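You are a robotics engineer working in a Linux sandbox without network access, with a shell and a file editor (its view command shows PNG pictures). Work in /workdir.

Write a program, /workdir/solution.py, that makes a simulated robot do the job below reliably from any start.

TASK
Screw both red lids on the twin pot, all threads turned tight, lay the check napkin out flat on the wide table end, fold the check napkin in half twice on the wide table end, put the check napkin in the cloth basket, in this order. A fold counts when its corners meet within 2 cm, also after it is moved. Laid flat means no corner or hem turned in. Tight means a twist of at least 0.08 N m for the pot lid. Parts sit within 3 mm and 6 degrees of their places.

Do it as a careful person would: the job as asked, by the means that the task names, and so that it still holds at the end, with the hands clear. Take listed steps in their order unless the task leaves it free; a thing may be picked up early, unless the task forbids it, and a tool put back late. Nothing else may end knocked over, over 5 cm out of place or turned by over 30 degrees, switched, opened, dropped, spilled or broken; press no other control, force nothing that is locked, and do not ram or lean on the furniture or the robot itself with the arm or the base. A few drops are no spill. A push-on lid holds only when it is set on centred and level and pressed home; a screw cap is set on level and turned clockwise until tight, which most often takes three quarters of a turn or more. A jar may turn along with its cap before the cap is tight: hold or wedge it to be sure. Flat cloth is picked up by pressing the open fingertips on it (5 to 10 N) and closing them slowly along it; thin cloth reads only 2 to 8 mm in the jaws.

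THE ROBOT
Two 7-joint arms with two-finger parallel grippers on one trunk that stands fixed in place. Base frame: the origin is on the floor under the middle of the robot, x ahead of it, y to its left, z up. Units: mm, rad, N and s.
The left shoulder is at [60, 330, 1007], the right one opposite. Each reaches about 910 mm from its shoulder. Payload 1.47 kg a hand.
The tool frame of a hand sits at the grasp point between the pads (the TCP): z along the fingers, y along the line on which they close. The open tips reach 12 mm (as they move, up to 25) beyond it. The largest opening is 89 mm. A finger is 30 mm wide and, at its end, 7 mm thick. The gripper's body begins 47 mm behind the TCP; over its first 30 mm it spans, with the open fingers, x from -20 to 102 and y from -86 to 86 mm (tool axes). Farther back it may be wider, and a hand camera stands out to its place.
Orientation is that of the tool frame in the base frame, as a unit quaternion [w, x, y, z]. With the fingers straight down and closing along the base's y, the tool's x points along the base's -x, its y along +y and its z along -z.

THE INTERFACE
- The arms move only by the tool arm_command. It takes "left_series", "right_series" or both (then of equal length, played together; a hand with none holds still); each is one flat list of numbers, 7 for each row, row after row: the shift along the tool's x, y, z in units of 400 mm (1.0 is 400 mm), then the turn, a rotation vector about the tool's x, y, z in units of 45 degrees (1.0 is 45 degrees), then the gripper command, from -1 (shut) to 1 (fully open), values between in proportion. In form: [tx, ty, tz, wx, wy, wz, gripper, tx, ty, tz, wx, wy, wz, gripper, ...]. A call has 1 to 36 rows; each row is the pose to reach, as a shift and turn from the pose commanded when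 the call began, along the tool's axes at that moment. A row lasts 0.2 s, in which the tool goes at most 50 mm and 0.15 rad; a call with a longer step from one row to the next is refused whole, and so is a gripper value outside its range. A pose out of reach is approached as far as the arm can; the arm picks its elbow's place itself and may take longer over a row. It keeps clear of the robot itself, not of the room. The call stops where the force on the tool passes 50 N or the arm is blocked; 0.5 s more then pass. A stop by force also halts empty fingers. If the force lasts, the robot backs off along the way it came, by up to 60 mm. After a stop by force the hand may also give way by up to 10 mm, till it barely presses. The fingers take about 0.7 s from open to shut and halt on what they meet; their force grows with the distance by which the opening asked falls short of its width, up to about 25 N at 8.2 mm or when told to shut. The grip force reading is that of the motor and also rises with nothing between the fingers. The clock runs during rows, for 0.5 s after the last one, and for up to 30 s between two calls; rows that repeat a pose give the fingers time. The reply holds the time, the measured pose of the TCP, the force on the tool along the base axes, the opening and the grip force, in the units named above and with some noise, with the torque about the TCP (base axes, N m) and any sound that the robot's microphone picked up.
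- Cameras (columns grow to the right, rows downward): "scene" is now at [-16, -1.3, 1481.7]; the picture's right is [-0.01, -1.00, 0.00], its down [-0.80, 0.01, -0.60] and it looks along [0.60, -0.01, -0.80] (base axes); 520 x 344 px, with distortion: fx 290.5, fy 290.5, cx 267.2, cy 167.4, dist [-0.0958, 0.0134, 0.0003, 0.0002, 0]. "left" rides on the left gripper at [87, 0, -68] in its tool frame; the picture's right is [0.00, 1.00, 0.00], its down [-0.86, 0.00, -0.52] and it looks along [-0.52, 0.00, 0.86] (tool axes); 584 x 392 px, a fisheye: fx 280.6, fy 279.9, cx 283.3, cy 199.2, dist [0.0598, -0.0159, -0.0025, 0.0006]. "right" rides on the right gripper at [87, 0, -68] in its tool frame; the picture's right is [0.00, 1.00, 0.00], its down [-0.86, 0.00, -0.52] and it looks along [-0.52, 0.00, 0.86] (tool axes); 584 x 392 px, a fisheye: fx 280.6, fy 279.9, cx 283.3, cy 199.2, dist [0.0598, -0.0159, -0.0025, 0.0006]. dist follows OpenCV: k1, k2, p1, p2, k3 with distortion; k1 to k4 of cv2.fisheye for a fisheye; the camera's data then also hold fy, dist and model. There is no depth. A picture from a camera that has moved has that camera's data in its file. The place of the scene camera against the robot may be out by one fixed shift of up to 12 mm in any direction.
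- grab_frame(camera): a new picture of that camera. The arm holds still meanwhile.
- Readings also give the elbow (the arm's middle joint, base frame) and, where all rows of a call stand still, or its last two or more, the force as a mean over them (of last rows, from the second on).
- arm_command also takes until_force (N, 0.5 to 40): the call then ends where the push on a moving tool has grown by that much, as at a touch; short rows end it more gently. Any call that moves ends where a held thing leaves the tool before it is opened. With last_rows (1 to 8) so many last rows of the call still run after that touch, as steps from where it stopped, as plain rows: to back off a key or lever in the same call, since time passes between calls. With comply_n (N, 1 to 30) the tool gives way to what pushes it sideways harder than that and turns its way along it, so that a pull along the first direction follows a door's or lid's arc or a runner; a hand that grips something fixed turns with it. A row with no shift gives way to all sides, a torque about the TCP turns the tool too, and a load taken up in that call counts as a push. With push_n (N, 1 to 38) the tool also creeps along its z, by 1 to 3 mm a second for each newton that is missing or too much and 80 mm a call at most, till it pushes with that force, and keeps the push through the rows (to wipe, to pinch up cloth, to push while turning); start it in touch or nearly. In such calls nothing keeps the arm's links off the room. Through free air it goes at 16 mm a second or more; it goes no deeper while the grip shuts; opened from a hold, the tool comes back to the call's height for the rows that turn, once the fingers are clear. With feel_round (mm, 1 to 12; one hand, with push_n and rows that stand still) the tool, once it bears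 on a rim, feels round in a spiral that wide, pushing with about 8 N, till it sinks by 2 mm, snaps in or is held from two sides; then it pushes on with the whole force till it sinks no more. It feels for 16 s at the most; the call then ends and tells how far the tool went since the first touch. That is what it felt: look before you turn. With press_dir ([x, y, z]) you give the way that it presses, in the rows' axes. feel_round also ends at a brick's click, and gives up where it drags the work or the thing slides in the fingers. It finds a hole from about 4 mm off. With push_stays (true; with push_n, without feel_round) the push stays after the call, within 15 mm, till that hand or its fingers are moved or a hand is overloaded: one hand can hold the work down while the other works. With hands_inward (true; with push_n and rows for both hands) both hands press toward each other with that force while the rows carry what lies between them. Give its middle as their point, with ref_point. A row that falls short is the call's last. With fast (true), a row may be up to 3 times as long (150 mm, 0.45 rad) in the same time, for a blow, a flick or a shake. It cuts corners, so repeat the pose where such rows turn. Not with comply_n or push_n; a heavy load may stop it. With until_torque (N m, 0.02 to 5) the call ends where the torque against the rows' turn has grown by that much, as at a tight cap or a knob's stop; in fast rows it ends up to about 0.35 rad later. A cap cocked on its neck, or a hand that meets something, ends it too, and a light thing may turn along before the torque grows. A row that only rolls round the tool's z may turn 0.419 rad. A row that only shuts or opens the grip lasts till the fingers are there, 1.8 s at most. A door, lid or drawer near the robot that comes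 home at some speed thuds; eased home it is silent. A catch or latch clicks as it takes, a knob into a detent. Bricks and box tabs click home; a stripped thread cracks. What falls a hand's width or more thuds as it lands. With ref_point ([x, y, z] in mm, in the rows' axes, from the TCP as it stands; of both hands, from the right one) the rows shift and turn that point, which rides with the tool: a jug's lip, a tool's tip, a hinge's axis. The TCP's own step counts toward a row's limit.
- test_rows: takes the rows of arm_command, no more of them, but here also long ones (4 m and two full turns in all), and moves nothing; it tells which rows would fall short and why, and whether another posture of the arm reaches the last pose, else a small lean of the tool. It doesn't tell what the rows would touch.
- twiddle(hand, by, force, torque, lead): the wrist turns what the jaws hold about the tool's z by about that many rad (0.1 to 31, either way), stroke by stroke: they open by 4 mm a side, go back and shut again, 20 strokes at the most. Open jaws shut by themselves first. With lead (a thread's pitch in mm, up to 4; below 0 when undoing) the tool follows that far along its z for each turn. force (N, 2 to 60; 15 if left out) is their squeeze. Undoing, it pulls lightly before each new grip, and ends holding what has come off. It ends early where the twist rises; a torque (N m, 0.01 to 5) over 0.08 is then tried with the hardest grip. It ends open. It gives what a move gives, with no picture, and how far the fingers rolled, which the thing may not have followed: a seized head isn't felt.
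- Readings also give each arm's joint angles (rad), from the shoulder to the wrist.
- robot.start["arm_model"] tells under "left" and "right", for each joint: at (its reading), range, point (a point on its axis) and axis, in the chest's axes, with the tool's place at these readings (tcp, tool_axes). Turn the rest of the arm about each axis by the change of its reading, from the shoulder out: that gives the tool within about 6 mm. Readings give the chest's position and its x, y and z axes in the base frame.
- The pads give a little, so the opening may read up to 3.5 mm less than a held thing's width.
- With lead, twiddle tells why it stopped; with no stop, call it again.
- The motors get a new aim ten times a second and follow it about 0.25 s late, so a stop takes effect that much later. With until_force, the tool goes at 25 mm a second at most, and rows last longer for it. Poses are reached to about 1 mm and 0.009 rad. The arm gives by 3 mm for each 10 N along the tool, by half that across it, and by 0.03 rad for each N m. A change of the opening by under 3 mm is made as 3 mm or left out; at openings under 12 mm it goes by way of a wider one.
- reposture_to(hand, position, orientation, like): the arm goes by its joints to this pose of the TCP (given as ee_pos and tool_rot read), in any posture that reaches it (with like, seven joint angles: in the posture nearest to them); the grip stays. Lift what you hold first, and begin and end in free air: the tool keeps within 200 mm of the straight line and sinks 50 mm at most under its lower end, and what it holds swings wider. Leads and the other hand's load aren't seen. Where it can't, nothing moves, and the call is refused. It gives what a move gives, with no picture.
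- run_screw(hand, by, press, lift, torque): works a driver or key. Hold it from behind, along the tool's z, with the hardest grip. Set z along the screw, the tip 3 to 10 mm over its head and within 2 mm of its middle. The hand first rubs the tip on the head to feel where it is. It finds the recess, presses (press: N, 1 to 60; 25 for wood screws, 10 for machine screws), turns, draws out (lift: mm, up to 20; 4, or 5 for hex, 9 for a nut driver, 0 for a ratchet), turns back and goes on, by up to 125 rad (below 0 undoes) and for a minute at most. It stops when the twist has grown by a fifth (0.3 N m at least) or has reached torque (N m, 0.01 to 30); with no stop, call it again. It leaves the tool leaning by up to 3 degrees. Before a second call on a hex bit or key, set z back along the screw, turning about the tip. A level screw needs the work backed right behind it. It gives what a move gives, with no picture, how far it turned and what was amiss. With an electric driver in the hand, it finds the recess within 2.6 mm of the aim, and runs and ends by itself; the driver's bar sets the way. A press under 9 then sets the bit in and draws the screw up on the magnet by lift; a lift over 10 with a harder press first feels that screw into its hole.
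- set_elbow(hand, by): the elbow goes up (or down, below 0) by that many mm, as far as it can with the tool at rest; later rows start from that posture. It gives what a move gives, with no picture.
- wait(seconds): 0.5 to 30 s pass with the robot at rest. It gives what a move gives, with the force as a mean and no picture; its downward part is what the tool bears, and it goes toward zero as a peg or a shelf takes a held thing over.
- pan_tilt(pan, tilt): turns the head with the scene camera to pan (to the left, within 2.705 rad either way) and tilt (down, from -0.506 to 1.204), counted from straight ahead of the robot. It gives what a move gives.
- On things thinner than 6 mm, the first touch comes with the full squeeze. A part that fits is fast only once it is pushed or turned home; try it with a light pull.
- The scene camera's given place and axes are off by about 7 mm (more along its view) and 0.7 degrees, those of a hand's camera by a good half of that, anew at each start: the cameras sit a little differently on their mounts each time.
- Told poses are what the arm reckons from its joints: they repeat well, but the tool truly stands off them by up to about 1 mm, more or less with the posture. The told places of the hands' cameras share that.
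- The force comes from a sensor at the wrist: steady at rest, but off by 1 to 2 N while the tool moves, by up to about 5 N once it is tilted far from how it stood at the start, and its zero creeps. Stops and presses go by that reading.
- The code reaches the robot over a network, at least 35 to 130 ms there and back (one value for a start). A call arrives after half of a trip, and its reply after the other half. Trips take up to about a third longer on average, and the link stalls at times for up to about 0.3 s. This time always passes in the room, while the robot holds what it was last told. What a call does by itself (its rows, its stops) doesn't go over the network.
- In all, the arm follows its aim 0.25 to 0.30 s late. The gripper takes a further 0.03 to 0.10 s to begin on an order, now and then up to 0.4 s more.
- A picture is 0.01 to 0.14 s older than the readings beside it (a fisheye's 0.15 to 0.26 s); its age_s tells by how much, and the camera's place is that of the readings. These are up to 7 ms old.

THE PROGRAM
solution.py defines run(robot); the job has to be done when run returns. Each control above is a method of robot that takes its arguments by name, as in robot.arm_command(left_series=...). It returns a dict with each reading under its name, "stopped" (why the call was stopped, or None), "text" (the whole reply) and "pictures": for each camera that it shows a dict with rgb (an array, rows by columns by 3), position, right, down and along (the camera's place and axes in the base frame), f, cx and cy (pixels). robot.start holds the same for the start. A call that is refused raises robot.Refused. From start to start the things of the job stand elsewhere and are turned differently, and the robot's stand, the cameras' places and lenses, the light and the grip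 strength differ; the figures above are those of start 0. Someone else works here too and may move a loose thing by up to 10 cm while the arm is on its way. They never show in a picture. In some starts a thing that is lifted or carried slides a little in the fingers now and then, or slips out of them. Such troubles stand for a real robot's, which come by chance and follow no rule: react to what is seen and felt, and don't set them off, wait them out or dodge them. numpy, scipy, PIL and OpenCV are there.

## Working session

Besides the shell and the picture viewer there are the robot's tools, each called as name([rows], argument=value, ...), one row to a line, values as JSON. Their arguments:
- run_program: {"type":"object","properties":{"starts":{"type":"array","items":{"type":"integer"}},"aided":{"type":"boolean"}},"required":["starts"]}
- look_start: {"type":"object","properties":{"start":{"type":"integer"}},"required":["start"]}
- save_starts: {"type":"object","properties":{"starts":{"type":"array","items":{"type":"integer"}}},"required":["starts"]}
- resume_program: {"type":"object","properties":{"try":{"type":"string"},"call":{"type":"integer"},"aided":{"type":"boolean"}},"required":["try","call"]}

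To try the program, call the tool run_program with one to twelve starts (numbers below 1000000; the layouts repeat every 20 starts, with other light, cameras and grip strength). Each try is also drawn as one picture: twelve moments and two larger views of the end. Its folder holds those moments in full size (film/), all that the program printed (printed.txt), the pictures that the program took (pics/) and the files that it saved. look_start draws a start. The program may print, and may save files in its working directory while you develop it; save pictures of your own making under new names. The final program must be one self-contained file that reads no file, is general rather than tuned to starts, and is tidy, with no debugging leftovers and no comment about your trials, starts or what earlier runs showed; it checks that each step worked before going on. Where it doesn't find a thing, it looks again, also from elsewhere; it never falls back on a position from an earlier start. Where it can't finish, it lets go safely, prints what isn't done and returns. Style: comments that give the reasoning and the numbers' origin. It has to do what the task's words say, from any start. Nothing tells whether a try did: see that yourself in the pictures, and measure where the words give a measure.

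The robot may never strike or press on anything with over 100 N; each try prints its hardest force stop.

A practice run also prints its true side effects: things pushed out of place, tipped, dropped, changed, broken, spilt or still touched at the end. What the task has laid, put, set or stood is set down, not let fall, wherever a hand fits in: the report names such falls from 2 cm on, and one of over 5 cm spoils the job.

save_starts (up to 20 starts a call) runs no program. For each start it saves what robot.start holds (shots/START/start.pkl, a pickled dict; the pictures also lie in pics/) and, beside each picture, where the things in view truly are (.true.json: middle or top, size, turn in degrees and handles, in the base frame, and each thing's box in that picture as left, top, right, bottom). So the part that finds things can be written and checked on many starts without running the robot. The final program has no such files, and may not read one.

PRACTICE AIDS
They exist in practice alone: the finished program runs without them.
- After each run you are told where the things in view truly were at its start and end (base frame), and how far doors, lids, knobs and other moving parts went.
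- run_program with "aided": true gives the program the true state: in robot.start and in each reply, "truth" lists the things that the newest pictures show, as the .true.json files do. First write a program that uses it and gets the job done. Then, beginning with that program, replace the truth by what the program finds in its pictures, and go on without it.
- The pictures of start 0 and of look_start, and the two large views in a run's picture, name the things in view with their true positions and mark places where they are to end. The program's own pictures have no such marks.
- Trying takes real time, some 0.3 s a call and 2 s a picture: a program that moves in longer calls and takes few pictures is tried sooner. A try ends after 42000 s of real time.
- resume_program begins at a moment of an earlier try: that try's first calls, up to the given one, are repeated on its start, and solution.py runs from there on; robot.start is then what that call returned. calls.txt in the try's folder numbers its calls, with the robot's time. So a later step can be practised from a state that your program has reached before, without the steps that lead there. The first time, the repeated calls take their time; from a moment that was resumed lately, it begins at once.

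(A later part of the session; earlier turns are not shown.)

```bash
cd /workdir; cat src/10_head.py src/20_camera.py src/30_body.py
```

```text
"""Screw the lids on the twin pot, then spread, fold and put away the check napkin.

Lengths are mm, angles degrees unless named otherwise; places are in the base frame.
"""
from contextlib import suppress
from copy import copy
from dataclasses import dataclass, replace
from itertools import combinations, permutations, product

import cv2
import numpy as np
from scipy import ndimage
from scipy.optimize import least_squares
from scipy.spatial.transform import Rotation

# Sizes of the furniture and the things, as measured. Their places are always looked for.
TABLE_Z = 720.0                    # height of the table top
TABLE_DEPTH = 360.0                # of the wide table end, front to back
TRAY_FLOOR, TRAY_HEIGHT = 4.0, 12.0
LID_RADIUS, LID_HEIGHT = 29.0, 14.0
RIM_RADIUS = 24.4                  # middle of the thin rim of a pot's neck
RIM_Z = TABLE_Z + TRAY_FLOOR + 70.0
NECK_SPACING = 82.0
BASKET_SIZE, BASKET_HEIGHT, BASKET_FLOOR = np.array([260.0, 200.0]), 35.0, 4.0
LONG, SHORT = 410.0, 273.0         # the napkin's hems
CHECK = 30.3                       # its pattern's period
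DIAGONAL = float(np.hypot(LONG, SHORT))

# The robot.
SIDE = {"left": 1, "right": -1}    # sign of y on that hand's side
OTHER = {"left": "right", "right": "left"}
OPEN = 89.0
TIP = 25.0                         # shut fingertips lie this far past the TCP
FINGER_WIDTH, FINGER_THICKNESS = 30.0, 7.0


class Setback(Exception):
    """A step did not work; the caller looks again and retries."""


def unit(vector):
    vector = np.asarray(vector, float)
    return vector / np.linalg.norm(vector)


def heading(angle):
    """Level unit vector(s) at that angle from the base's x."""
    angle = np.radians(angle)
    return np.stack([np.cos(angle), np.sin(angle)], -1)


def bearing(vector):
    return float(np.degrees(np.arctan2(vector[1], vector[0])))


def across(vector):
    """The level vector a quarter turn to the left."""
    return np.array([-vector[1], vector[0]])


def distance(a, b):
    return float(np.linalg.norm(np.subtract(a, b)))


def above(place, height):
    """The point that high over the table top."""
    return np.array([place[0], place[1], TABLE_Z + height])


# ---------------------------------------------------------------- cameras

# A hand camera's nominal mount in the tool frame: its place, and its right, down and along.
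MOUNT_PLACE = np.array([87.0, 0.0, -68.0])
MOUNT_PITCH = 31.2
MOUNT_AXES = Rotation.from_euler("y", -MOUNT_PITCH, degrees=True).apply([[0, 1, 0], [-1, 0, 0], [0, 0, 1]])


class View:
    """A picture with its lens and the camera's place."""

    def __init__(self, picture, place=None, axes=None):
        self.rgb = picture["rgb"]
        self.place = np.array(picture["position"] if place is None else place, float)
        self.axes = np.array([picture[k] for k in ("right", "down", "along")] if axes is None else axes, float)
        self.focal = np.array([picture["f"], picture.get("fy", picture["f"])])
        self.centre = np.array([picture["cx"], picture["cy"]])
        self.dist = np.array(picture["dist"], float)
        self.fisheye = picture["model"] == "fisheye"
        # Pixels that show the room. The fisheye goes dark 310 px from its centre.
        rows, columns = np.indices(self.rgb.shape[:2])
        self.clear = (np.hypot(columns - self.centre[0], rows - self.centre[1]) < 310).astype(np.uint8)

    def project(self, points):
        x, y, z = np.moveaxis((np.asarray(points, float) - self.place) @ self.axes.T, -1, 0)
        k = self.dist
        if self.fisheye:
            radius = np.hypot(x, y) + 1e-9
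            angle = np.arctan2(radius, z)
            scale = angle * np.polyval([k[3], k[2], k[1], k[0], 1], angle ** 2) / radius
            u, v = x * scale, y * scale
        else:
            x, y = x / np.maximum(z, 1e-3), y / np.maximum(z, 1e-3)
            r2 = x * x + y * y
            scale = np.polyval([k[4], k[1], k[0], 1], r2)
            u = x * scale + 2 * k[2] * x * y + k[3] * (r2 + 2 * x * x)
            v = y * scale + 2 * k[3] * x * y + k[2] * (r2 + 2 * y * y)
        return np.stack([u, v], -1) * self.focal + self.centre

    def sample(self, points):
        """Colours at a 2-D array of points, and whether each of them is in sight."""
        pixels = np.clip(self.project(points), -1e4, 1e4).astype(np.float32)
        rgb = cv2.remap(self.rgb.astype(np.float32), pixels, None, cv2.INTER_LINEAR)
        return rgb, cv2.remap(self.clear, pixels, None, cv2.INTER_NEAREST) > 0

    def onto(self, points, z):
        """Where the sight lines through these points meet the level z."""
        rays = np.asarray(points, float) - self.place
        return (self.place + rays * (z - self.place[2]) / rays[..., 2:])[..., :2]

    def turned(self, axes):
        """The same view in other axes, given as rows."""
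        view = copy(self)
        view.place, view.axes = axes @ self.place, self.axes @ axes.T
        return view


def wall_axes(toward):
    """Up, left and back: in these axes a sheet that hangs across that direction lies level."""
    return np.array([[0, 0, 1], [*across(toward), 0], [*-toward, 0]])


class Plan:
    """A view redrawn from straight above, true to scale for things on the level z."""

    def __init__(self, view, centre, half, z, cell=1.0):
        self.view, self.z, self.cell = view, z, cell
        half = np.broadcast_to(half, 2)
        self.origin = np.asarray(centre[:2], float) - half
        self.xy = self.origin + cell * np.moveaxis(np.indices((2 * half / cell).astype(int) + 1), 0, -1)
        self.rgb, self.seen = view.sample(np.dstack([self.xy, np.full(self.xy.shape[:2], z)]))
        # Log ratios to green depend little on light and shade, and a camera's cast shifts them
        # by under 0.08. (redness, blueness): table (1.0, 0.1), tray (-0.7, -0.4), basket
        # (0.2, -0.4), napkin from white (0, -0.1) to yellow (0.15, -0.9). The 4 tames dark noise.
        logs = np.log(cv2.GaussianBlur(self.rgb, (0, 0), 0.8) + 4)
        self.redness, self.blueness = logs[..., 0] - logs[..., 1], logs[..., 2] - logs[..., 1]

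    def index(self, places):
        return (np.asarray(places, float) - self.origin) / self.cell

    def at(self, layer, places):
        """A layer's values at these places; zero off the plan."""
        return ndimage.map_coordinates(layer.astype(np.float32), np.moveaxis(self.index(places), -1, 0), order=1)

    def inside(self, polygon):
        """Mask of the convex hull of these places."""
        mask = np.zeros(self.seen.shape, np.uint8)
        hull = cv2.convexHull(np.round(self.index(polygon)[:, ::-1]).astype(np.int32))
        return cv2.fillConvexPoly(mask, hull, 1) > 0

    def disc(self, diameter):
        size = 2 * int(diameter / self.cell / 2) + 1
        return cv2.getStructuringElement(cv2.MORPH_ELLIPSE, (size, size))

    def opened(self, mask, diameter):
        return cv2.morphologyEx(mask.astype(np.uint8), cv2.MORPH_OPEN, self.disc(diameter)) > 0

    def closed(self, mask, diameter):
        return cv2.morphologyEx(mask.astype(np.uint8), cv2.MORPH_CLOSE, self.disc(diameter)) > 0

    def grown(self, mask, by):
        return cv2.dilate(mask.astype(np.uint8), self.disc(2 * by)) > 0

    def shrunk(self, mask, by):
        return ~self.grown(~mask, by)

    def mean(self, layer, weight, sigma):
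        """A layer's local mean over the masked or weighted cells."""
        total, count = (cv2.GaussianBlur((weight * part).astype(np.float32), (0, 0), sigma / self.cell)
                        for part in (layer, 1))
        return total / (count + 1e-9)

    def area(self, mask):
        return float(mask.sum()) * self.cell ** 2


def best_patch(mask, weight=None):
    """The connected part of a mask that holds the most weight (or area)."""
    labels, count = ndimage.label(mask)
    if not count:
        return mask
    return labels == 1 + np.argmax(ndimage.sum(mask if weight is None else weight, labels, range(1, count + 1)))


def mounted_view(picture, error):
    """A hand camera's view in the tool frame; error is its mount's shift (mm) and turn (rad)."""
    return View(picture, MOUNT_PLACE + error[:3], Rotation.from_rotvec(error[3:]).apply(MOUNT_AXES))


def finger_outline(opening):
    """Points on the open fingers' silhouette, the edges' directions and a point inside (tool frame).

    The four edges of a finger: its end, the end and the rear side of its pad, and its back."""
    face = opening / 2 + 1.3       # the pad's rounded border lies this far behind its face
    edges = [((15, face + 2, 11), (15, face + 5, 11), 4),
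             ((12, face + 0.25, 12), (-10, face + 0.25, 12), 10),
             ((-15, face - 0.15, 8), (-15, face - 0.15, -14), 10),
             ((15, face + 7.5, 10), (15, face + 7.5, -1), 7)]
    rows = [np.array([point, unit(np.subtract(end, start)), (0, face + 2, 0)]) * [1, side, 1]
            for side in (1, -1) for start, end, count in edges for point in np.linspace(start, end, count)]
    return np.moveaxis(np.array(rows), 1, 0)


def find_finger_edges(picture, opening, error, search):
    """Where the fingers' outline shows in a picture: pixels, outward normals and which are good."""
    view = mounted_view(picture, error)
    points, directions, inner = finger_outline(opening)
    pixels = view.project(points)
    normals = (view.project(points + directions) - pixels)[:, ::-1] * [1, -1]
    normals /= np.linalg.norm(normals, axis=1, keepdims=True)
    normals *= np.sign(((pixels - view.project(inner)) * normals).sum(1))[:, None]
    # The fingers are dark and grey; everything behind them is brighter or more colourful.
    rgb = view.rgb.astype(np.float32)
    vivid = ndimage.gaussian_filter(np.sqrt(2 * rgb.max(2) - rgb.min(2)), 0.7)

    def read(where):
        return ndimage.map_coordinates(vivid, [where[..., 1], where[..., 0]], order=1, mode="nearest")

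    shifts = np.moveaxis(np.indices((2 * search + 1,) * 2) - search, 0, -1).reshape(-1, 1, 2)
    for finger in (points[:, 1] > 0, points[:, 1] < 0):
        tried, out = pixels[finger] + shifts, normals[finger]
        score = np.clip(read(tried + 1.5 * out) - read(tried - 1.5 * out), -1, 2)
        score -= 0.15 * np.clip(read(tried - 3 * out) - 8, 0, 9)
        pixels[finger] = tried[score.sum(1).argmax()]
    offsets = np.arange(-3, 3.01, 0.1)
    lines = pixels[:, None] + offsets[:, None] * normals[:, None]
    rise = read(lines + 0.8 * normals[:, None]) ** 2 - read(lines - 0.8 * normals[:, None]) ** 2
    best = rise.argmax(1)
    good = (rise.max(1) > 12) & (best > 0) & (best < len(offsets) - 1)
    return lines[np.arange(len(best)), best], normals, good


def mount_error(picture, opening):
    """How a hand camera really sits, from its own open fingers, and what share of their outline fits.

    Mounts are off by some 4 mm and 0.4 degrees (the weak priors), too much for a lid on its neck."""
    error, points = np.zeros(6), finger_outline(opening)[0]
    for search in (24, 0):
        pixels, normals, good = find_finger_edges(picture, opening, error, search)

        def misfit(guess):
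            gaps = ((mounted_view(picture, guess).project(points) - pixels) * normals).sum(1)
            return np.concatenate([good * gaps, guess[:3] / 4, guess[3:] / 0.005])

        error = least_squares(misfit, error, loss="cauchy", f_scale=0.5 + search / 8,
                              x_scale=[1, 1, 1, 0.005, 0.005, 0.005]).x
    return error, np.mean(good & (np.abs(misfit(error)[:len(good)]) < 0.7))

# ---------------------------------------------------------------- the arms

FINGERS_DOWN = Rotation.from_euler("y", 180, degrees=True)
ROW_SHIFT, ROW_TURN, ROW_ROLL, CALL_ROWS = 45.0, 7.8, 22.0, 36    # a little under the interface's limits
WRIST_BEHIND, WRIST_ASIDE = 247.0, 76.0    # the wrist's centre from the TCP, by the arm model
WRIST_REACH = 625.0                        # the straight arm has 649; the rest keeps the elbow bent


@dataclass(frozen=True)
class Pose:
    """Where a hand's fingertips are, and how it is turned and opened.

    At yaw 180 the jaws close along y and the camera is on the far side; the last joint allows
    about 175 degrees either way of the arm's bearing plus 180, so yaw isn't wrapped. lean is a
    level vector: how many degrees the fingers point that way off straight down."""
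    tip: np.ndarray
    yaw: float = 180.0
    lean: tuple = (0.0, 0.0)
    opening: float = 0.0

    @property
    def rotation(self):
        swing = Rotation.from_rotvec([self.lean[1], -self.lean[0], 0], degrees=True)
        return swing * Rotation.from_euler("z", self.yaw, degrees=True) * FINGERS_DOWN

    @property
    def tcp(self):
        return self.tip - self.rotation.apply([0, 0, TIP])

    def shifted(self, by):
        return replace(self, tip=self.tip + by)

    def toward(self, goal, share):
        def mix(a, b):
            return np.add(a, share * np.subtract(b, a))
        return Pose(mix(self.tip, goal.tip), float(mix(self.yaw, goal.yaw)), mix(self.lean, goal.lean),
                    float(mix(self.opening, goal.opening)))


def drawn_back(opening):
    """By how much open fingertips fall short of TIP: they swing on links of 55 mm."""
    return 55 - np.sqrt(55 ** 2 - (opening / 2 - 9) ** 2)


def shoulder(hand):
    return np.array([60.0, 330.0 * SIDE[hand], 1007.0])


def parked(hand):
    """To the side, out of the other hand's and the head's way."""
    return Pose(above((350, 440 * SIDE[hand]), 240), opening=OPEN)


def arm_bearing(hand, place):
    return bearing(np.subtract(place[:2], shoulder(hand)[:2]))


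def within_reach(hand, pose):
    along = pose.rotation.apply([0, 0, 1])
    offset = pose.tcp - WRIST_BEHIND * along - shoulder(hand)
    aside = np.linalg.norm(np.cross(offset, along)) - WRIST_ASIDE
    return np.hypot(offset @ along, aside) <= WRIST_REACH


def leaning(hand, pose, direction=None):
    """The pose, leant along direction (else away from the shoulder) just enough to be reached."""
    direction = heading(arm_bearing(hand, pose.tip)) if direction is None else np.asarray(direction)
    for extra in range(0, 66, 2):
        leant = replace(pose, lean=np.add(pose.lean, extra * direction))
        if within_reach(hand, leant):
            return leant
    raise Setback("out of the arm's reach")


def jaw_yaw(closing, near):
    """Of the yaws at which the jaws close along that level vector, the one next to near."""
    yaw = bearing(closing) - 90
    return yaw + 180 * round((near - yaw) / 180)


class Body:
    """The robot in terms of fingertip poses, with its latest readings."""

    def __init__(self, robot):
        self.robot = robot
        self.readings = dict(robot.start)
        self.asked = {hand: min(self.opening(hand), OPEN) for hand in SIDE}
        self.mount = {hand: np.zeros(6) for hand in SIDE}
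        self.mount_fit = {hand: 0.0 for hand in SIDE}
        for hand in SIDE:
            if hand in robot.start["pictures"]:
                self.calibrate(hand, robot.start["pictures"][hand])

    def opening(self, hand):
        return self.readings[hand + "_opening"]

    def force(self, hand):
        return np.array(self.readings[hand + "_ft_force"])

    def twist(self, hand):
        """Torque that resists a clockwise turn about the vertical, N m."""
        return self.readings[hand + "_ft_torque"][2]

    def pose(self, hand):
        w, *xyz = self.readings[hand + "_tool_rot"]
        rotation = Rotation.from_quat([*xyz, w])
        along = rotation.apply([0, 0, 1])
        level = max(np.hypot(*along[:2]), 1e-9)
        lean = along[:2] / level * np.degrees(np.arctan2(level, -along[2]))
        tip = np.array(self.readings[hand + "_ee_pos"]) + TIP * along
        yaw = np.degrees((Pose(tip, 0.0, lean).rotation.inv() * rotation).as_rotvec() @ [0, 0, -1])
        # The last joint tells which full turn the yaw is in.
        rough = arm_bearing(hand, tip) + 180 + SIDE[hand] * np.degrees(self.readings[hand + "_joint angles"][6])
        return Pose(tip, yaw + 360 * round((rough - yaw) / 360), lean, self.asked[hand])

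    def move(self, paths, step=ROW_SHIFT, rows=1, rest=0, **options):
        """Take each hand through its list of poses, in step with the other.

        A leg has at least rows rows of at most step mm; rest rows then stand still. Returns whether
        a stop asked for in options came; any other stop is a Setback."""
        last = {hand: self.pose(hand) for hand in paths}
        series = {hand: [] for hand in paths}
        for leg in zip(*paths.values()):
            goals = dict(zip(paths, leg))
            count = max(rows, *(self.rows_needed(last[hand], goals[hand], step) for hand in paths))
            for hand in paths:
                series[hand] += [last[hand].toward(goals[hand], (i + 1) / count) for i in range(count)]
            last = goals
        for hand in paths:
            series[hand] += [last[hand]] * rest
        for first in range(0, len(next(iter(series.values()))), CALL_ROWS):
            parts = {hand: poses[first:first + CALL_ROWS] for hand, poses in series.items()}
            stopped = self.send(parts, options)
            if stopped and "asked" in stopped:
                return True
            if stopped:
                raise Setback(stopped)
        return False

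    @staticmethod
    def rows_needed(start, goal, step):
        shift, tilt = distance(start.tip, goal.tip), distance(start.lean, goal.lean)
        only_rolls = shift == 0 and tilt == 0
        turn = (abs(goal.yaw - start.yaw) + tilt) / (ROW_ROLL if only_rolls else ROW_TURN)
        return int(np.ceil(max(shift / step, turn)))

    def send(self, series, options):
        """One call of arm_command, its rows counted from where the tools stand."""
        arguments = {}
        for hand, poses in series.items():
            start = self.pose(hand)
            back = start.rotation.inv()
            rows = [[*back.apply(pose.tcp - start.tcp) / 400, *(back * pose.rotation).as_rotvec() / (np.pi / 4),
                     np.clip(2 * pose.opening / OPEN - 1, -1, 1)] for pose in poses]
            arguments[hand + "_series"] = np.round(rows, 6).ravel().tolist()
        try:
            reply = self.robot.arm_command(**arguments, **options)
        except self.robot.Refused as refusal:
            raise Setback(str(refusal)) from refusal
        self.readings.update(reply)
        self.asked.update({hand: poses[-1].opening for hand, poses in series.items()})
        if "out of reach" in reply["text"] and not reply["stopped"] and any(
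                distance(self.pose(hand).tip, poses[-1].tip) > 12 for hand, poses in series.items()):
            for hand in series:
                self.straighten(hand)
            return "the arm fell short"
        return reply["stopped"]

    def go(self, hand, *poses, **how):
        return self.move({hand: poses}, **how)

    def grip(self, hands, opening, **how):
        """Change the opening where the hands stand."""
        self.move({hand: [replace(self.pose(hand), opening=opening)] for hand in hands}, **how)

    def way_to(self, hand, goal):
        """Straight up from the table first, then on to the goal."""
        pose = self.pose(hand)
        return [leaning(hand, replace(pose, tip=above(pose.tip, max(pose.tip[2] - TABLE_Z, 110)))), goal]

    def park(self, *hands):
        paths = {hand: self.way_to(hand, parked(hand)) for hand in hands
                 if distance(self.pose(hand).tip, parked(hand).tip) > 20 or self.opening(hand) < OPEN - 2}
        if paths:
            self.move(paths)
        for hand in hands:
            self.straighten(hand)

    def reposture(self, hand, pose, like):
        """Go to a pose in free air by the joints, in the posture nearest to like; if refused, stay."""
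        with suppress(self.robot.Refused):
            self.readings.update(self.robot.reposture_to(
                hand=hand, position=pose.tcp.tolist(), orientation=np.roll(pose.rotation.as_quat(), 1).tolist(),
                like=[float(angle) for angle in like]))

    def straighten(self, hand):
        """Bring the elbow back over the line from shoulder to hand.

        Row by row the elbow wanders sideways, till the first joint would meet its end."""
        joints, pose = self.readings[hand + "_joint angles"], self.pose(hand)
        if abs(joints[2]) > 0.7:
            turn = arm_bearing(hand, pose.tip)
            first, last = SIDE[hand] * np.radians([-turn, pose.yaw - turn - 180])
            self.reposture(hand, pose, [first, 0.2, 0.0, joints[3], 0.0, 1.2, last])

    def picture(self, camera):
        return self.robot.grab_frame(camera=camera)["pictures"][camera]

    def calibrate(self, hand, picture):
        """Keep the best fit of the camera's mount; a finger before a dark ground fits badly."""
        if self.mount_fit[hand] < 0.9 and self.opening(hand) > OPEN - 2:
            error, fit = mount_error(picture, self.opening(hand))
            if fit > max(self.mount_fit[hand], 0.5):
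                self.mount[hand], self.mount_fit[hand] = error, fit

    def look(self, hand):
        """The hand camera's view, placed by the calibrated mount, with the fingers masked out."""
        picture = self.picture(hand)
        self.calibrate(hand, picture)
        local = mounted_view(picture, self.mount[hand])
        tool = View(picture).axes.T @ MOUNT_AXES
        view = View(picture, self.readings[hand + "_ee_pos"] + tool @ local.place, local.axes @ tool.T)
        half = self.opening(hand) / 2
        end = TIP + 1 - drawn_back(2 * half)
        for side in (1, -1):
            corners = [(x, side * (half + y), z) for x in (-18, 18)
                       for y, z in ((-1, end), (11, end), (17, end - 16), (-1, -45), (50, -45))]
            cv2.fillConvexPoly(view.clear, cv2.convexHull(local.project(corners).astype(np.int32)), 0)
        return view

    def viewpoint(self, hand, target, height, yaw=180.0, lean=0.0):
        """A pose whose camera is that high over the target and has it in the picture's clear part.

        The fingers hide what lies over 11 degrees below the optical axis, so the target goes 12 above."""
        for extra in range(0, 60, 4):
            pose = Pose(np.zeros(3), yaw, lean * -heading(yaw) + extra * heading(arm_bearing(hand, target)), OPEN)
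            sight = pose.rotation.apply(Rotation.from_euler("y", 12 - MOUNT_PITCH, degrees=True).apply([0, 0, 1]))
            camera = target + sight * height / sight[2]
            pose = pose.shifted(camera - pose.tcp - pose.rotation.apply(MOUNT_PLACE))
            if within_reach(hand, pose):
                return pose
        raise Setback("no viewpoint within reach")

    def look_at(self, hand, target, height, yaw=180.0, lean=0.0, alone=False):
        """A view of the target from a viewpoint; if alone, the other hand parks meanwhile."""
        paths = {hand: self.way_to(hand, self.viewpoint(hand, target, height, yaw, lean))}
        if alone:
            paths[OTHER[hand]] = self.way_to(OTHER[hand], parked(OTHER[hand]))
        # Two rows of rest: the arm lags 0.3 s and the picture another 0.25 s.
        self.move(paths, rest=2)
        view = self.look(hand)
        for moved in paths:
            self.straighten(moved)
        return view
```

```bash
cd /workdir; cat src/50_napvision.py src/80_basket.py src/90_main.py; cat dev/hook.py dev/full.py
```

```text
# ---------------------------------------------------------------- seeing the napkin

PINCH = 32.0    # opening before a pinch: it gathers a pleat half as high


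class Napkin:
    """The napkin's outline as one view shows it."""

    def __init__(self, view, centre, half, z=TABLE_Z + 2):
        self.plan = Plan(view, centre, half, z)
        self.mask = cloth_mask(self.plan)
        self.area = self.plan.area(self.mask)
        if self.area < 50 * 50:
            raise Setback("the napkin is not in view")
        contour = max(cv2.findContours(self.mask.astype(np.uint8), cv2.RETR_EXTERNAL, cv2.CHAIN_APPROX_NONE)[0], key=len)
        self.outline = self.plan.xy[contour[:, 0, 1], contour[:, 0, 0]]
        self.middle = self.plan.xy[self.mask].mean(0)

    def extreme(self, direction):
        return self.outline[(self.outline @ direction).argmax()]

    def tips(self):
        """The outline's pointed places, sharpest first: a free corner has a quarter of cloth round it."""
        share = self.plan.at(self.plan.mean(self.mask | ~self.plan.seen, np.ones_like(self.mask), 7), self.outline)
        found = []
        for index in np.argsort(share):
            if (not found or share[index] < 0.42) and all(distance(self.outline[index], other) > 45 for other in found):
                found.append(self.outline[index])
        return found

    def corners(self):
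        """Where the outline's four straight sides meet: near left, near right, far right, far left."""
        box = cv2.boxPoints(cv2.minAreaRect(self.outline.astype(np.float32))).astype(float)
        box = box[np.argsort([-bearing(corner - box.mean(0)) % 360 for corner in box])][[2, 1, 0, 3]]
        lines = []
        for start, end, opposite in zip(box, np.roll(box, -1, 0), np.roll(box, -2, 0)):
            along = (self.outline - start) @ (end - start) / distance(start, end) ** 2
            inward = (self.outline - end) @ (opposite - end) / distance(opposite, end) ** 2
            side = self.outline[(np.abs(along - 0.5) < 0.42) & (inward < 0.4)]
            if len(side) < 20:
                return box
            line = cv2.fitLine(side.astype(np.float32), cv2.DIST_HUBER, 1.0, 0.01, 0.01).ravel()
            lines.append([*across(line[:2]), across(line[:2]) @ line[2:]])
        pairs = np.stack([np.roll(lines, 1, 0), lines], 1)
        return np.linalg.solve(pairs[..., :2], pairs[..., 2:])[..., 0]

    def stripes(self, place, direction):
        """How strongly the checks round that place repeat along and across that direction."""
        plan = self.plan
        # A window of about one check's radius tells directions some 10 degrees apart.
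        window = np.exp(-((plan.xy - place) ** 2).sum(-1) / (2 * 24 ** 2)) * plan.shrunk(self.mask, 4)
        swing = window * (plan.blueness - plan.mean(plan.blueness, self.mask, 12))
        return sum(abs((swing * np.exp(2j * np.pi * plan.xy @ way / CHECK)).sum()) ** 2
                   for way in (direction, across(direction)))

    def corner_gaps(self):
        """How far the cloth stays from each of its corners."""
        return np.linalg.norm(self.outline - self.corners()[:, None], axis=2).min(1)

    def bluntness(self, corner):
        """The outline's width 3 mm in from its end at that corner; blur makes it 10 for a sharp one."""
        outward = unit(np.sign(corner - self.middle))
        reach = self.outline @ outward
        return np.ptp(self.outline[reach > reach.max() - 3] @ across(outward))

    def pinch_near(self, layout, hand, goal, closings, yaw=None, margin=2):
        """The pinch nearest to goal, along one of these directions, with both fingertips wholly on cloth."""
        places = goal + np.moveaxis(np.mgrid[-70:71:2, -70:71:2], 0, -1).reshape(-1, 2)
        places = places[np.argsort(np.linalg.norm(places - goal, axis=1))]
        cloth, options = self.plan.shrunk(self.mask, margin), []
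        for closing in closings:
            pads = np.array([side * (PINCH / 2 + depth) * closing + width * across(closing) for side in (1, -1)
                             for depth in (0, FINGER_THICKNESS) for width in np.linspace(-0.5, 0.5, 5) * FINGER_WIDTH])
            fits = places[self.plan.at(cloth, places[:, None] + pads).min(1) > 0.5]
            for place in np.concatenate([fits[:20], fits[20::25]]):
                with suppress(Setback):
                    pose = pinch_pose(layout, hand, place, closing, yaw=yaw)
                    # A leaning finger holds with its corner only: 3 degrees count as a millimetre.
                    options.append((distance(place, goal) + np.hypot(*pose.lean) / 3, pose))
                    break
        if not options:
            raise Setback("no place to pinch the napkin")
        return min(options, key=lambda option: option[0])[1]


def side_lengths(corners):
    """Of the near, right, far and left side."""
    return np.linalg.norm(corners - np.roll(corners, -1, 0), axis=1)


def lowest_corner(views, place, toward):
    """Where the sight lines to the lowest yellow of the napkin that hangs over that place meet.

    Also returns by how much they miss each other: two low corners may each be lowest in one view."""
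    axes = wall_axes(toward)
    # From 215 mm up, the sight lines pass over the basket and all else that is tan.
    centre, sights = axes @ above(place, 335), []
    for view in views:
        plan = Plan(view.turned(axes), centre, (120, 200), centre[2])
        yellow = plan.opened(pale(plan) & (plan.blueness < -0.35) & (plan.redness > -0.05), 4)
        points = plan.xy[yellow & best_patch(plan.closed(yellow, 22), yellow)]
        if len(points) < 200:
            return None, np.inf
        lowest = points[points[:, 0] < points[:, 0].min() + 5].mean(0)
        sights.append(unit(np.array([*lowest, centre[2]]) @ axes - view.place))
    apart = views[1].place - views[0].place
    lengths = np.linalg.lstsq(np.transpose([sights[0], -sights[1]]), apart, rcond=None)[0]
    ends = [view.place + length * sight for view, length, sight in zip(views, lengths, sights)]
    return np.mean(ends, 0), distance(*ends)


def pinch_pose(layout, hand, place, closing, opening=PINCH, yaw=None):
    """The hand on the table at that place, turned near that yaw or else with its camera to the left.

    Both fingertips must touch, so the hand may lean only about the line on which they close."""
    turn = arm_bearing(hand, place)
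    outward = across(closing) * np.sign(across(closing) @ heading(turn))
    first = jaw_yaw(closing, 225 + turn if yaw is None else yaw)
    for yaw in (first, first - 180, first + 180):
        for lean in range(0, 46, 2):
            pose = Pose(above(place, FINGER_WIDTH / 2 * np.sin(np.radians(lean))), yaw, lean * outward, opening)
            if within_reach(hand, pose):
                if 10 < yaw - turn < 350 and layout.has_room(pose):
                    return pose
                break
    raise Setback("no room or reach for a pinch")


# ---------------------------------------------------------------- the basket

BASKET_WALL = 7.0    # from the outside of the basket's rim to the inside of its flared wall, half way up
NOSE = 24.0          # opening for the bite on a folded napkin's crest


def find_basket(body, layout):
    """The basket's middle and its long axis, pointing left, from its rim seen from above."""
    guess = layout.basket.mean(0)
    plan = Plan(body.look_at("left", above(guess, BASKET_HEIGHT), 330, lean=15), guess, (190, 250), TABLE_Z + BASKET_HEIGHT)
    tan = basket_cells(plan) & (plan.xy[..., 0] > layout.front - 10)
    tan = best_patch(plan.opened(ndimage.binary_fill_holes(tan), 40))
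    if plan.area(tan) < 0.8 * BASKET_SIZE.prod():
        raise Setback("the basket is not in full view")
    box = cv2.boxPoints(cv2.minAreaRect(plan.xy[tan].astype(np.float32))).astype(float)
    axis = unit(max(box[1] - box[0], box[2] - box[1], key=np.linalg.norm))
    return box.mean(0), axis * np.sign(axis[1])


def shove(body, hand, wall, by, height):
    """Push the wall at that place by so much along y, with two fingers side by side so that it turns square."""
    onward = np.sign(by) * LEFTWARD
    touching = wall - FINGER_WIDTH / 2 * onward
    touch_down(body, {hand: leaning(hand, Pose(above(touching - 25 * onward, height - 6), 270, opening=50))})
    pose = body.pose(hand)
    body.go(hand, replace(pose, tip=np.array([*touching + by * LEFTWARD, pose.tip[2]])), step=6)
    body.go(hand, *(leaning(hand, body.pose(hand).shifted([*-10 * onward, rise])) for rise in (0, 90)), step=25)


def make_room(body, layout):
    """Move the basket and the tray apart if the gap is too narrow for the napkin and the fingers at its hems.

    Each may end 50 mm out of place, and the pot may have crept 11 on its tray already."""
    lacking = LONG + 70 - layout.gap
    if lacking > 8:
        middle, _ = find_basket(body, layout)
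        shove(body, "left", middle + (BASKET_SIZE[0] / 2 - BASKET_WALL) * LEFTWARD, min(lacking, 38), 16)
        body.park("left")
    if lacking > 38 + 8:
        edge = np.array([(layout.tray[:, 0].min() + layout.tray[:, 0].max()) / 2, layout.tray[:, 1].max()])
        shove(body, "right", edge, -min(lacking - 38, 28), 4)


def take_crest(body, layout, corners):
    """Pinch the very nose of the second crest; a wider bite would draw the top layer along.

    The hand gives way to the hind finger as it closes. A bite that misses shifts nothing."""
    near_left, near_right, far_right, far_left = corners
    onward = unit(near_left + far_left - near_right - far_right)
    for past in (1, -3, -7):    # where the leading pad comes down, counted from the outline
        grip = pinch_pose(layout, "left", (near_left + far_left) / 2 + (past - NOSE / 2) * onward, onward, NOSE, yaw=180)
        touch_down(body, {"left": grip.shifted([0, 0, 4])})
        pose = body.pose("left")
        with suppress(Setback):
            body.go("left", pose, replace(pose.shifted([*-NOSE / 4 * onward, 0]), opening=0), rows=6, push_n=2)
            body.go("left", body.pose("left").shifted([*12 * onward, 14]), rows=3)
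            check_held(body, "left")
            return body.pose("left")
        body.grip(["left"], NOSE)
    raise Setback("the folded napkin's crest can't be taken")


def put_in_basket(body, layout, corners):
    """Draw the folded napkin by its crest over the rim into the basket, and return the basket's middle.

    Kept low, the layers lie on each other all the way; hanging free, they would slip apart."""
    middle, axis = find_basket(body, layout)
    grip = take_crest(body, layout, corners)
    # The path runs a little near the robot, which keeps the four loose corners off the far wall.
    wall = middle - (BASKET_SIZE[0] / 2 - 4) * axis + 8 * across(axis) - grip.tip[:2]
    carry(body, {"left": Pose(grip.tip, jaw_yaw(axis, 180))},
          [(wall + travel * axis, height, 0) for travel, height in ((-30, 50), (90, 50), (185, 30), (219, 12))],
          step=16, rest=2)
    body.grip(["left"], 20)
    body.go("left", leaning("left", body.pose("left").shifted([0, 0, 70]), AHEAD), step=15)
    return middle


# ---------------------------------------------------------------- the job

ROUNDS = 5
# The task allows 20 mm between the corners; the rest is for what the pictures don't tell.
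STRIP_LIMIT, PACKET_LIMIT = 15.0, 16.0


def find_layout(body):
    """The table as the head sees it, else as a hand does. The head ends looking at the table."""
    layout = Layout()
    body.park(*SIDE)
    body.robot.pan_tilt(pan=0.0, tilt=0.92)
    for camera in ("scene", *SIDE):
        with suppress(Setback):
            view = (View(body.picture(camera)) if camera == "scene"
                    else body.look_at(camera, above((600, 0), 0), 480, lean=24, alone=True))
            layout.survey(view, (620, 0), (380, 850))
            return layout
    raise Setback("the table with the tray and the basket is not in view")


def require(what, error, limit):
    if error > limit:
        raise Setback(f"{what} the corners lie some {error:.0f} mm apart")


def stow_napkin(body, layout, slack):
    """One round from spreading to the basket, with every result measured."""
    fold_lengthwise(body, layout, smooth(body, layout, spread(body, layout)))
    strip = measure(body, layout.spot(NEAR_HEM + SHORT / 4))
    require("after the first fold", strip_error(strip), STRIP_LIMIT + slack)
    fold_crosswise(body, layout, strip)
    packet = measure(body, layout.spot(NEAR_HEM + SHORT / 4, 70))
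    require("after the second fold", packet_error(packet), PACKET_LIMIT + slack)
    packet = measure(body, put_in_basket(body, layout, packet), BASKET_FLOOR + 2)
    if min(depth_in(layout.basket, corner) for corner in packet) < -5:
        raise Setback("the napkin doesn't lie inside the basket")
    require("in the basket", packet_error(packet), PACKET_LIMIT + 3 + slack)


def do_napkin(body, layout):
    overview(body, layout)
    make_room(body, layout)
    for done in range(ROUNDS):
        try:
            # Each round is a little less strict, since a near miss is likelier to count than not.
            return stow_napkin(body, layout, slack=1.5 * done)
        except Setback as setback:
            recover(body, layout, setback)
    raise Setback("no round came out right")


def run(robot):
    body, undone = Body(robot), ["screwing the lids on", "folding the napkin into the basket"]
    try:
        layout = find_layout(body)
        for step in (screw_lids, do_napkin):
            step(body, layout)
            undone.pop(0)
        print("done")
    except Setback as setback:
        print(f"not done: {'; '.join(undone)} ({setback})")
    with suppress(Setback):
        body.park(*SIDE)

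# ======== DEV HOOK (not part of the final program)
import pickle, time as _time
np.set_printoptions(suppress=True, linewidth=220, precision=1)
_LOG=[]; _N=[0]; _T0=_time.time()
def log(*a):
    if not _LOG: _LOG.append(open('log.txt','w'))
    _print(*a,file=_LOG[0],flush=True)
_print=print
def print(*a): _print(*a); log('PRINT',*a)
def truth(b,name): return [t for t in b.readings.get('truth') or [] if t['name']==name]
def tline(b):
    if not b.readings.get('truth'): return ''
    if getattr(b,'stage','lids')=='lids':
        return ' | '+' '.join(f"{t['name'][-3:]}{[int(v) for v in t['centre']]}{t['yaw']:.0f}/{t['tilt']}".replace(' ','') for t in b.readings['truth'] if 'pot' in t['name'] and 'tray' not in t['name'])
    t=truth(b,'check napkin')
    return f" | {np.array(t[0]['own_corners']).astype(int).tolist()} top{t[0]['top_z']:.0f} o{t[0]['lies_open']}".replace(', ',',') if t else ''
_send=Body.send
def send(b,series,options):
    r=_send(b,series,options); _N[0]+=1; s=f"#{_N[0]} t={b.readings['clock']:.1f} "
    for h in series:
        p=b.pose(h); g=series[h][-1]
        s+=f"{h[0].upper()}{np.round(p.tip-[0,0,720],1).tolist() if p.tip[2]<735 else np.round(p.tip-[0,0,720]).astype(int).tolist()} y{p.yaw:.0f} l{np.round(p.lean).astype(int).tolist()} e{distance(p.tip,g.tip):.1f} op{b.opening(h)} F{b.force(h).tolist()} tz{b.twist(h)} j={np.round(b.readings[h+'_joint angles'],1).tolist()} ".replace(', ',',')
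    snd=[l for l in b.readings['text'].split('\n') if 'sound' in l or 'heard' in l or 'short' in l]
    log(s,options or '',('ASKED' if 'asked' in r else r[:200]) if r else '',snd or '',tline(b).strip()); return r
Body.send=send
_pic=Body.picture
def picture(b,camera):
    r=b.robot.grab_frame(camera=camera); _N[0]+=1
    if 'truth' in r: b.readings['truth']=r['truth']
    p=r['pictures'][camera]
    pickle.dump({'pic':p,'readings':{k:v for k,v in b.readings.items() if k not in('pictures','arm_model')},'mount':b.mount,'camera':camera},open(f'v{_N[0]:03d}_{camera}.pkl','wb'))
    log(f'#{_N[0]} pic',camera); return p
Body.picture=picture
_init=Body.__init__
def init(b,robot):
    _init(b,robot)
    if not hasattr(robot,'_w'):
        robot._w=1; f=robot.reposture_to
        def g(**k):
            _N[0]+=1; h=k['hand']
            try: r=f(**k)
            except robot.Refused as e: log(f'#{_N[0]} reposture REFUSED',e); raise
            log(f'#{_N[0]} t={r["clock"]:.1f} reposture',h,b.readings[h+'_joint angles'],r[h+'_joint angles'],r['stopped'] or ''); return r
        robot.reposture_to=g
    for h in SIDE:
        if b.readings[h+'_finger_force']>8: b.asked[h]=0 if b.opening(h)<20 else 45
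Body.__init__=init

def start(robot):
    b=Body(robot); b.stage='nap'; L=Layout()
    if robot.start['clock']<0.1:
        b.park('left','right'); robot.pan_tilt(pan=0,tilt=0.92); _N[0]+=1
        L.survey(View(b.picture('scene')),(620,0),(380,850))
        for p in truth(b,'twin pot'): L.pot=[np.array(p['centre'][:2])+s*41*heading(p['yaw']) for s in (1,-1)]
    else:
        key=robot.start['clock']; STATE=min(STATES,key=lambda s:distance(s['key'],key)); b.n=STATE['n']; log('STATE',b.n)
        L.front,L.tray,L.basket,*pot=map(np.array,STATE['L']); L.pot=list(pot[0]) if pot else []
        b.mount={h:np.array(m) for h,m in STATE['mount'].items()}; b.mount_fit={h:1 for h in SIDE}
    return b,L
def keep(b,L): pickle.dump({'L':(L.front,L.tray.round(1).tolist(),L.basket.round(1).tolist(),np.round(L.pot,1).tolist()),'mount':{h:m.tolist() for h,m in b.mount.items()}},open('state.pkl','wb'))
def report(n):
    c=n.corners(); log('SEEN',c.round().astype(int).tolist(),'sides',side_lengths(c).round().astype(int).tolist(),'gaps',n.corner_gaps().round().astype(int).tolist(),'area',round(n.area/LONG/SHORT,3),'skew',round(skew(c)))
_ov=overview
def overview(b,L):
    n=_ov(b,L); keep(b,L); log('gap',round(L.gap),L.spot(0).round()); report(n); return n
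def _named(f):
    def g(*a,**k):
        log('>>',f.__name__); return f(*a,**k)
    return g
for _k in 'swap_to_flap catch_lowest take_long_hem take_near_hem lay_back draw_out put_down fold_lengthwise fold_crosswise put_in_basket make_room iron smooth take_crest'.split(): globals()[_k]=_named(globals()[_k])
def spreadof(b):
    t=truth(b,'check napkin')
    if t:
        c=np.array(t[0]['own_corners']); return np.linalg.norm(c[:,None]-c,axis=2).round(1)[np.triu_indices(4,1)].tolist()
_le=lid_edge
def lid_edge(v,p):
    r=_le(v,p); log('edge',round(r,1)); return r
_hi=home_in
def home_in(*a):
    r=_hi(*a); log('home',np.round(r,1)); return r
_hang=hang
def hang(b,*a):
    r=_hang(b,*a); t=truth(b,'check napkin'); s=''
    if t:
        c=np.array(t[0]['own_corners'])
        for h in SIDE:
            d=np.linalg.norm(c-b.pose(h).tip,axis=1); s+=f' {h[0]}:c{d.argmin()}@{d.min():.0f}'
    log('HANG',round(r),s); return r
_pn=Napkin.pinch_near
def _pn2(n,L,hand,goal,*a,**k):
    r=_pn(n,L,hand,goal,*a,**k); log('GOAL',hand,np.round(goal).astype(int).tolist(),'->',np.round(r.tip[:2]).astype(int).tolist(),round(r.yaw)); return r
Napkin.pinch_near=_pn2
_lc=lowest_corner
def lowest_corner(*a):
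    r=_lc(*a); log('LOWEST',None if r[0] is None else np.round(r[0]).astype(int).tolist(),np.round(r[1])); return r
_uh=upper_half
def upper_half(f,o):
    r=_uh(f,o); log('UPPER',r,round(np.log(f.stripes(o,heading(-62))/f.stripes(o,heading(62))),1)); return r
_ho=hangs_open
def hangs_open(b):
    r=_ho(b); log('OPEN',r); return r
def cs(b): return np.array(truth(b,'check napkin')[0]['own_corners']) if truth(b,'check napkin') else None
_ms=measure; _L=[]
def measure(b,near,*a):
    r=_ms(b,near,*a)
    t=truth(b,'check napkin')
    log('MEAS',r.round().astype(int).tolist(),side_lengths(r).astype(float).round(1).tolist(),'strip',round(strip_error(r),1),'packet',round(packet_error(r),1))
    if t: log('TRUE',np.array(t[0]['own_corners']).astype(int).tolist(),spreadof(b),'top',t[0]['top_z'],t[0]['lies_open'])
    return r
_dn=do_napkin
def do_napkin(b,L):
    b.stage='nap'; log('NAPKIN t',b.readings['clock'],round(_time.time()-_T0)); return _dn(b,L)
_tv=two_views
def two_views(b,near,height,*a):
    r=_tv(b,near,height,*a)
    if height==410:
        c=mean_corners(r); own=cs(b); s=''
        if own is not None:
            o=np.array([own[np.linalg.norm(own[:,:2]-p,axis=1).argmin()] for p in c]); off=np.median(o[:,:2]-c,0)
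            s=' '.join(f"c{np.linalg.norm(own[:,:2]-c[k],axis=1).argmin()}:in{(o[k,:2]-off-c[k])@unit(np.sign(c.mean(0)-c[k])):.0f}z{o[k,2]-720:.0f}" for k in range(4))+f' off{off.round()} tskew {skew(o[:,:2]):.0f}'
        log('FLAT blunt',[int(r[k//2].bluntness(c[k])) for k in range(4)],'skew',round(skew(c)),side_lengths(c).round().astype(int).tolist(),s)
    return r
_pc=plan_crosswise
def plan_crosswise(*a):
    g,s=_pc(*a); log('PLAN',{h:np.round(p.lean).tolist() for h,p in g.items()},round(s)); return g,s
ROUNDS=2
_run=run
def run(robot):
    f=robot.pan_tilt
    def g(**k): _N[0]+=1; return f(**k)
    robot.pan_tilt=g
    _run(robot); print('real',round(_time.time()-_T0))
```

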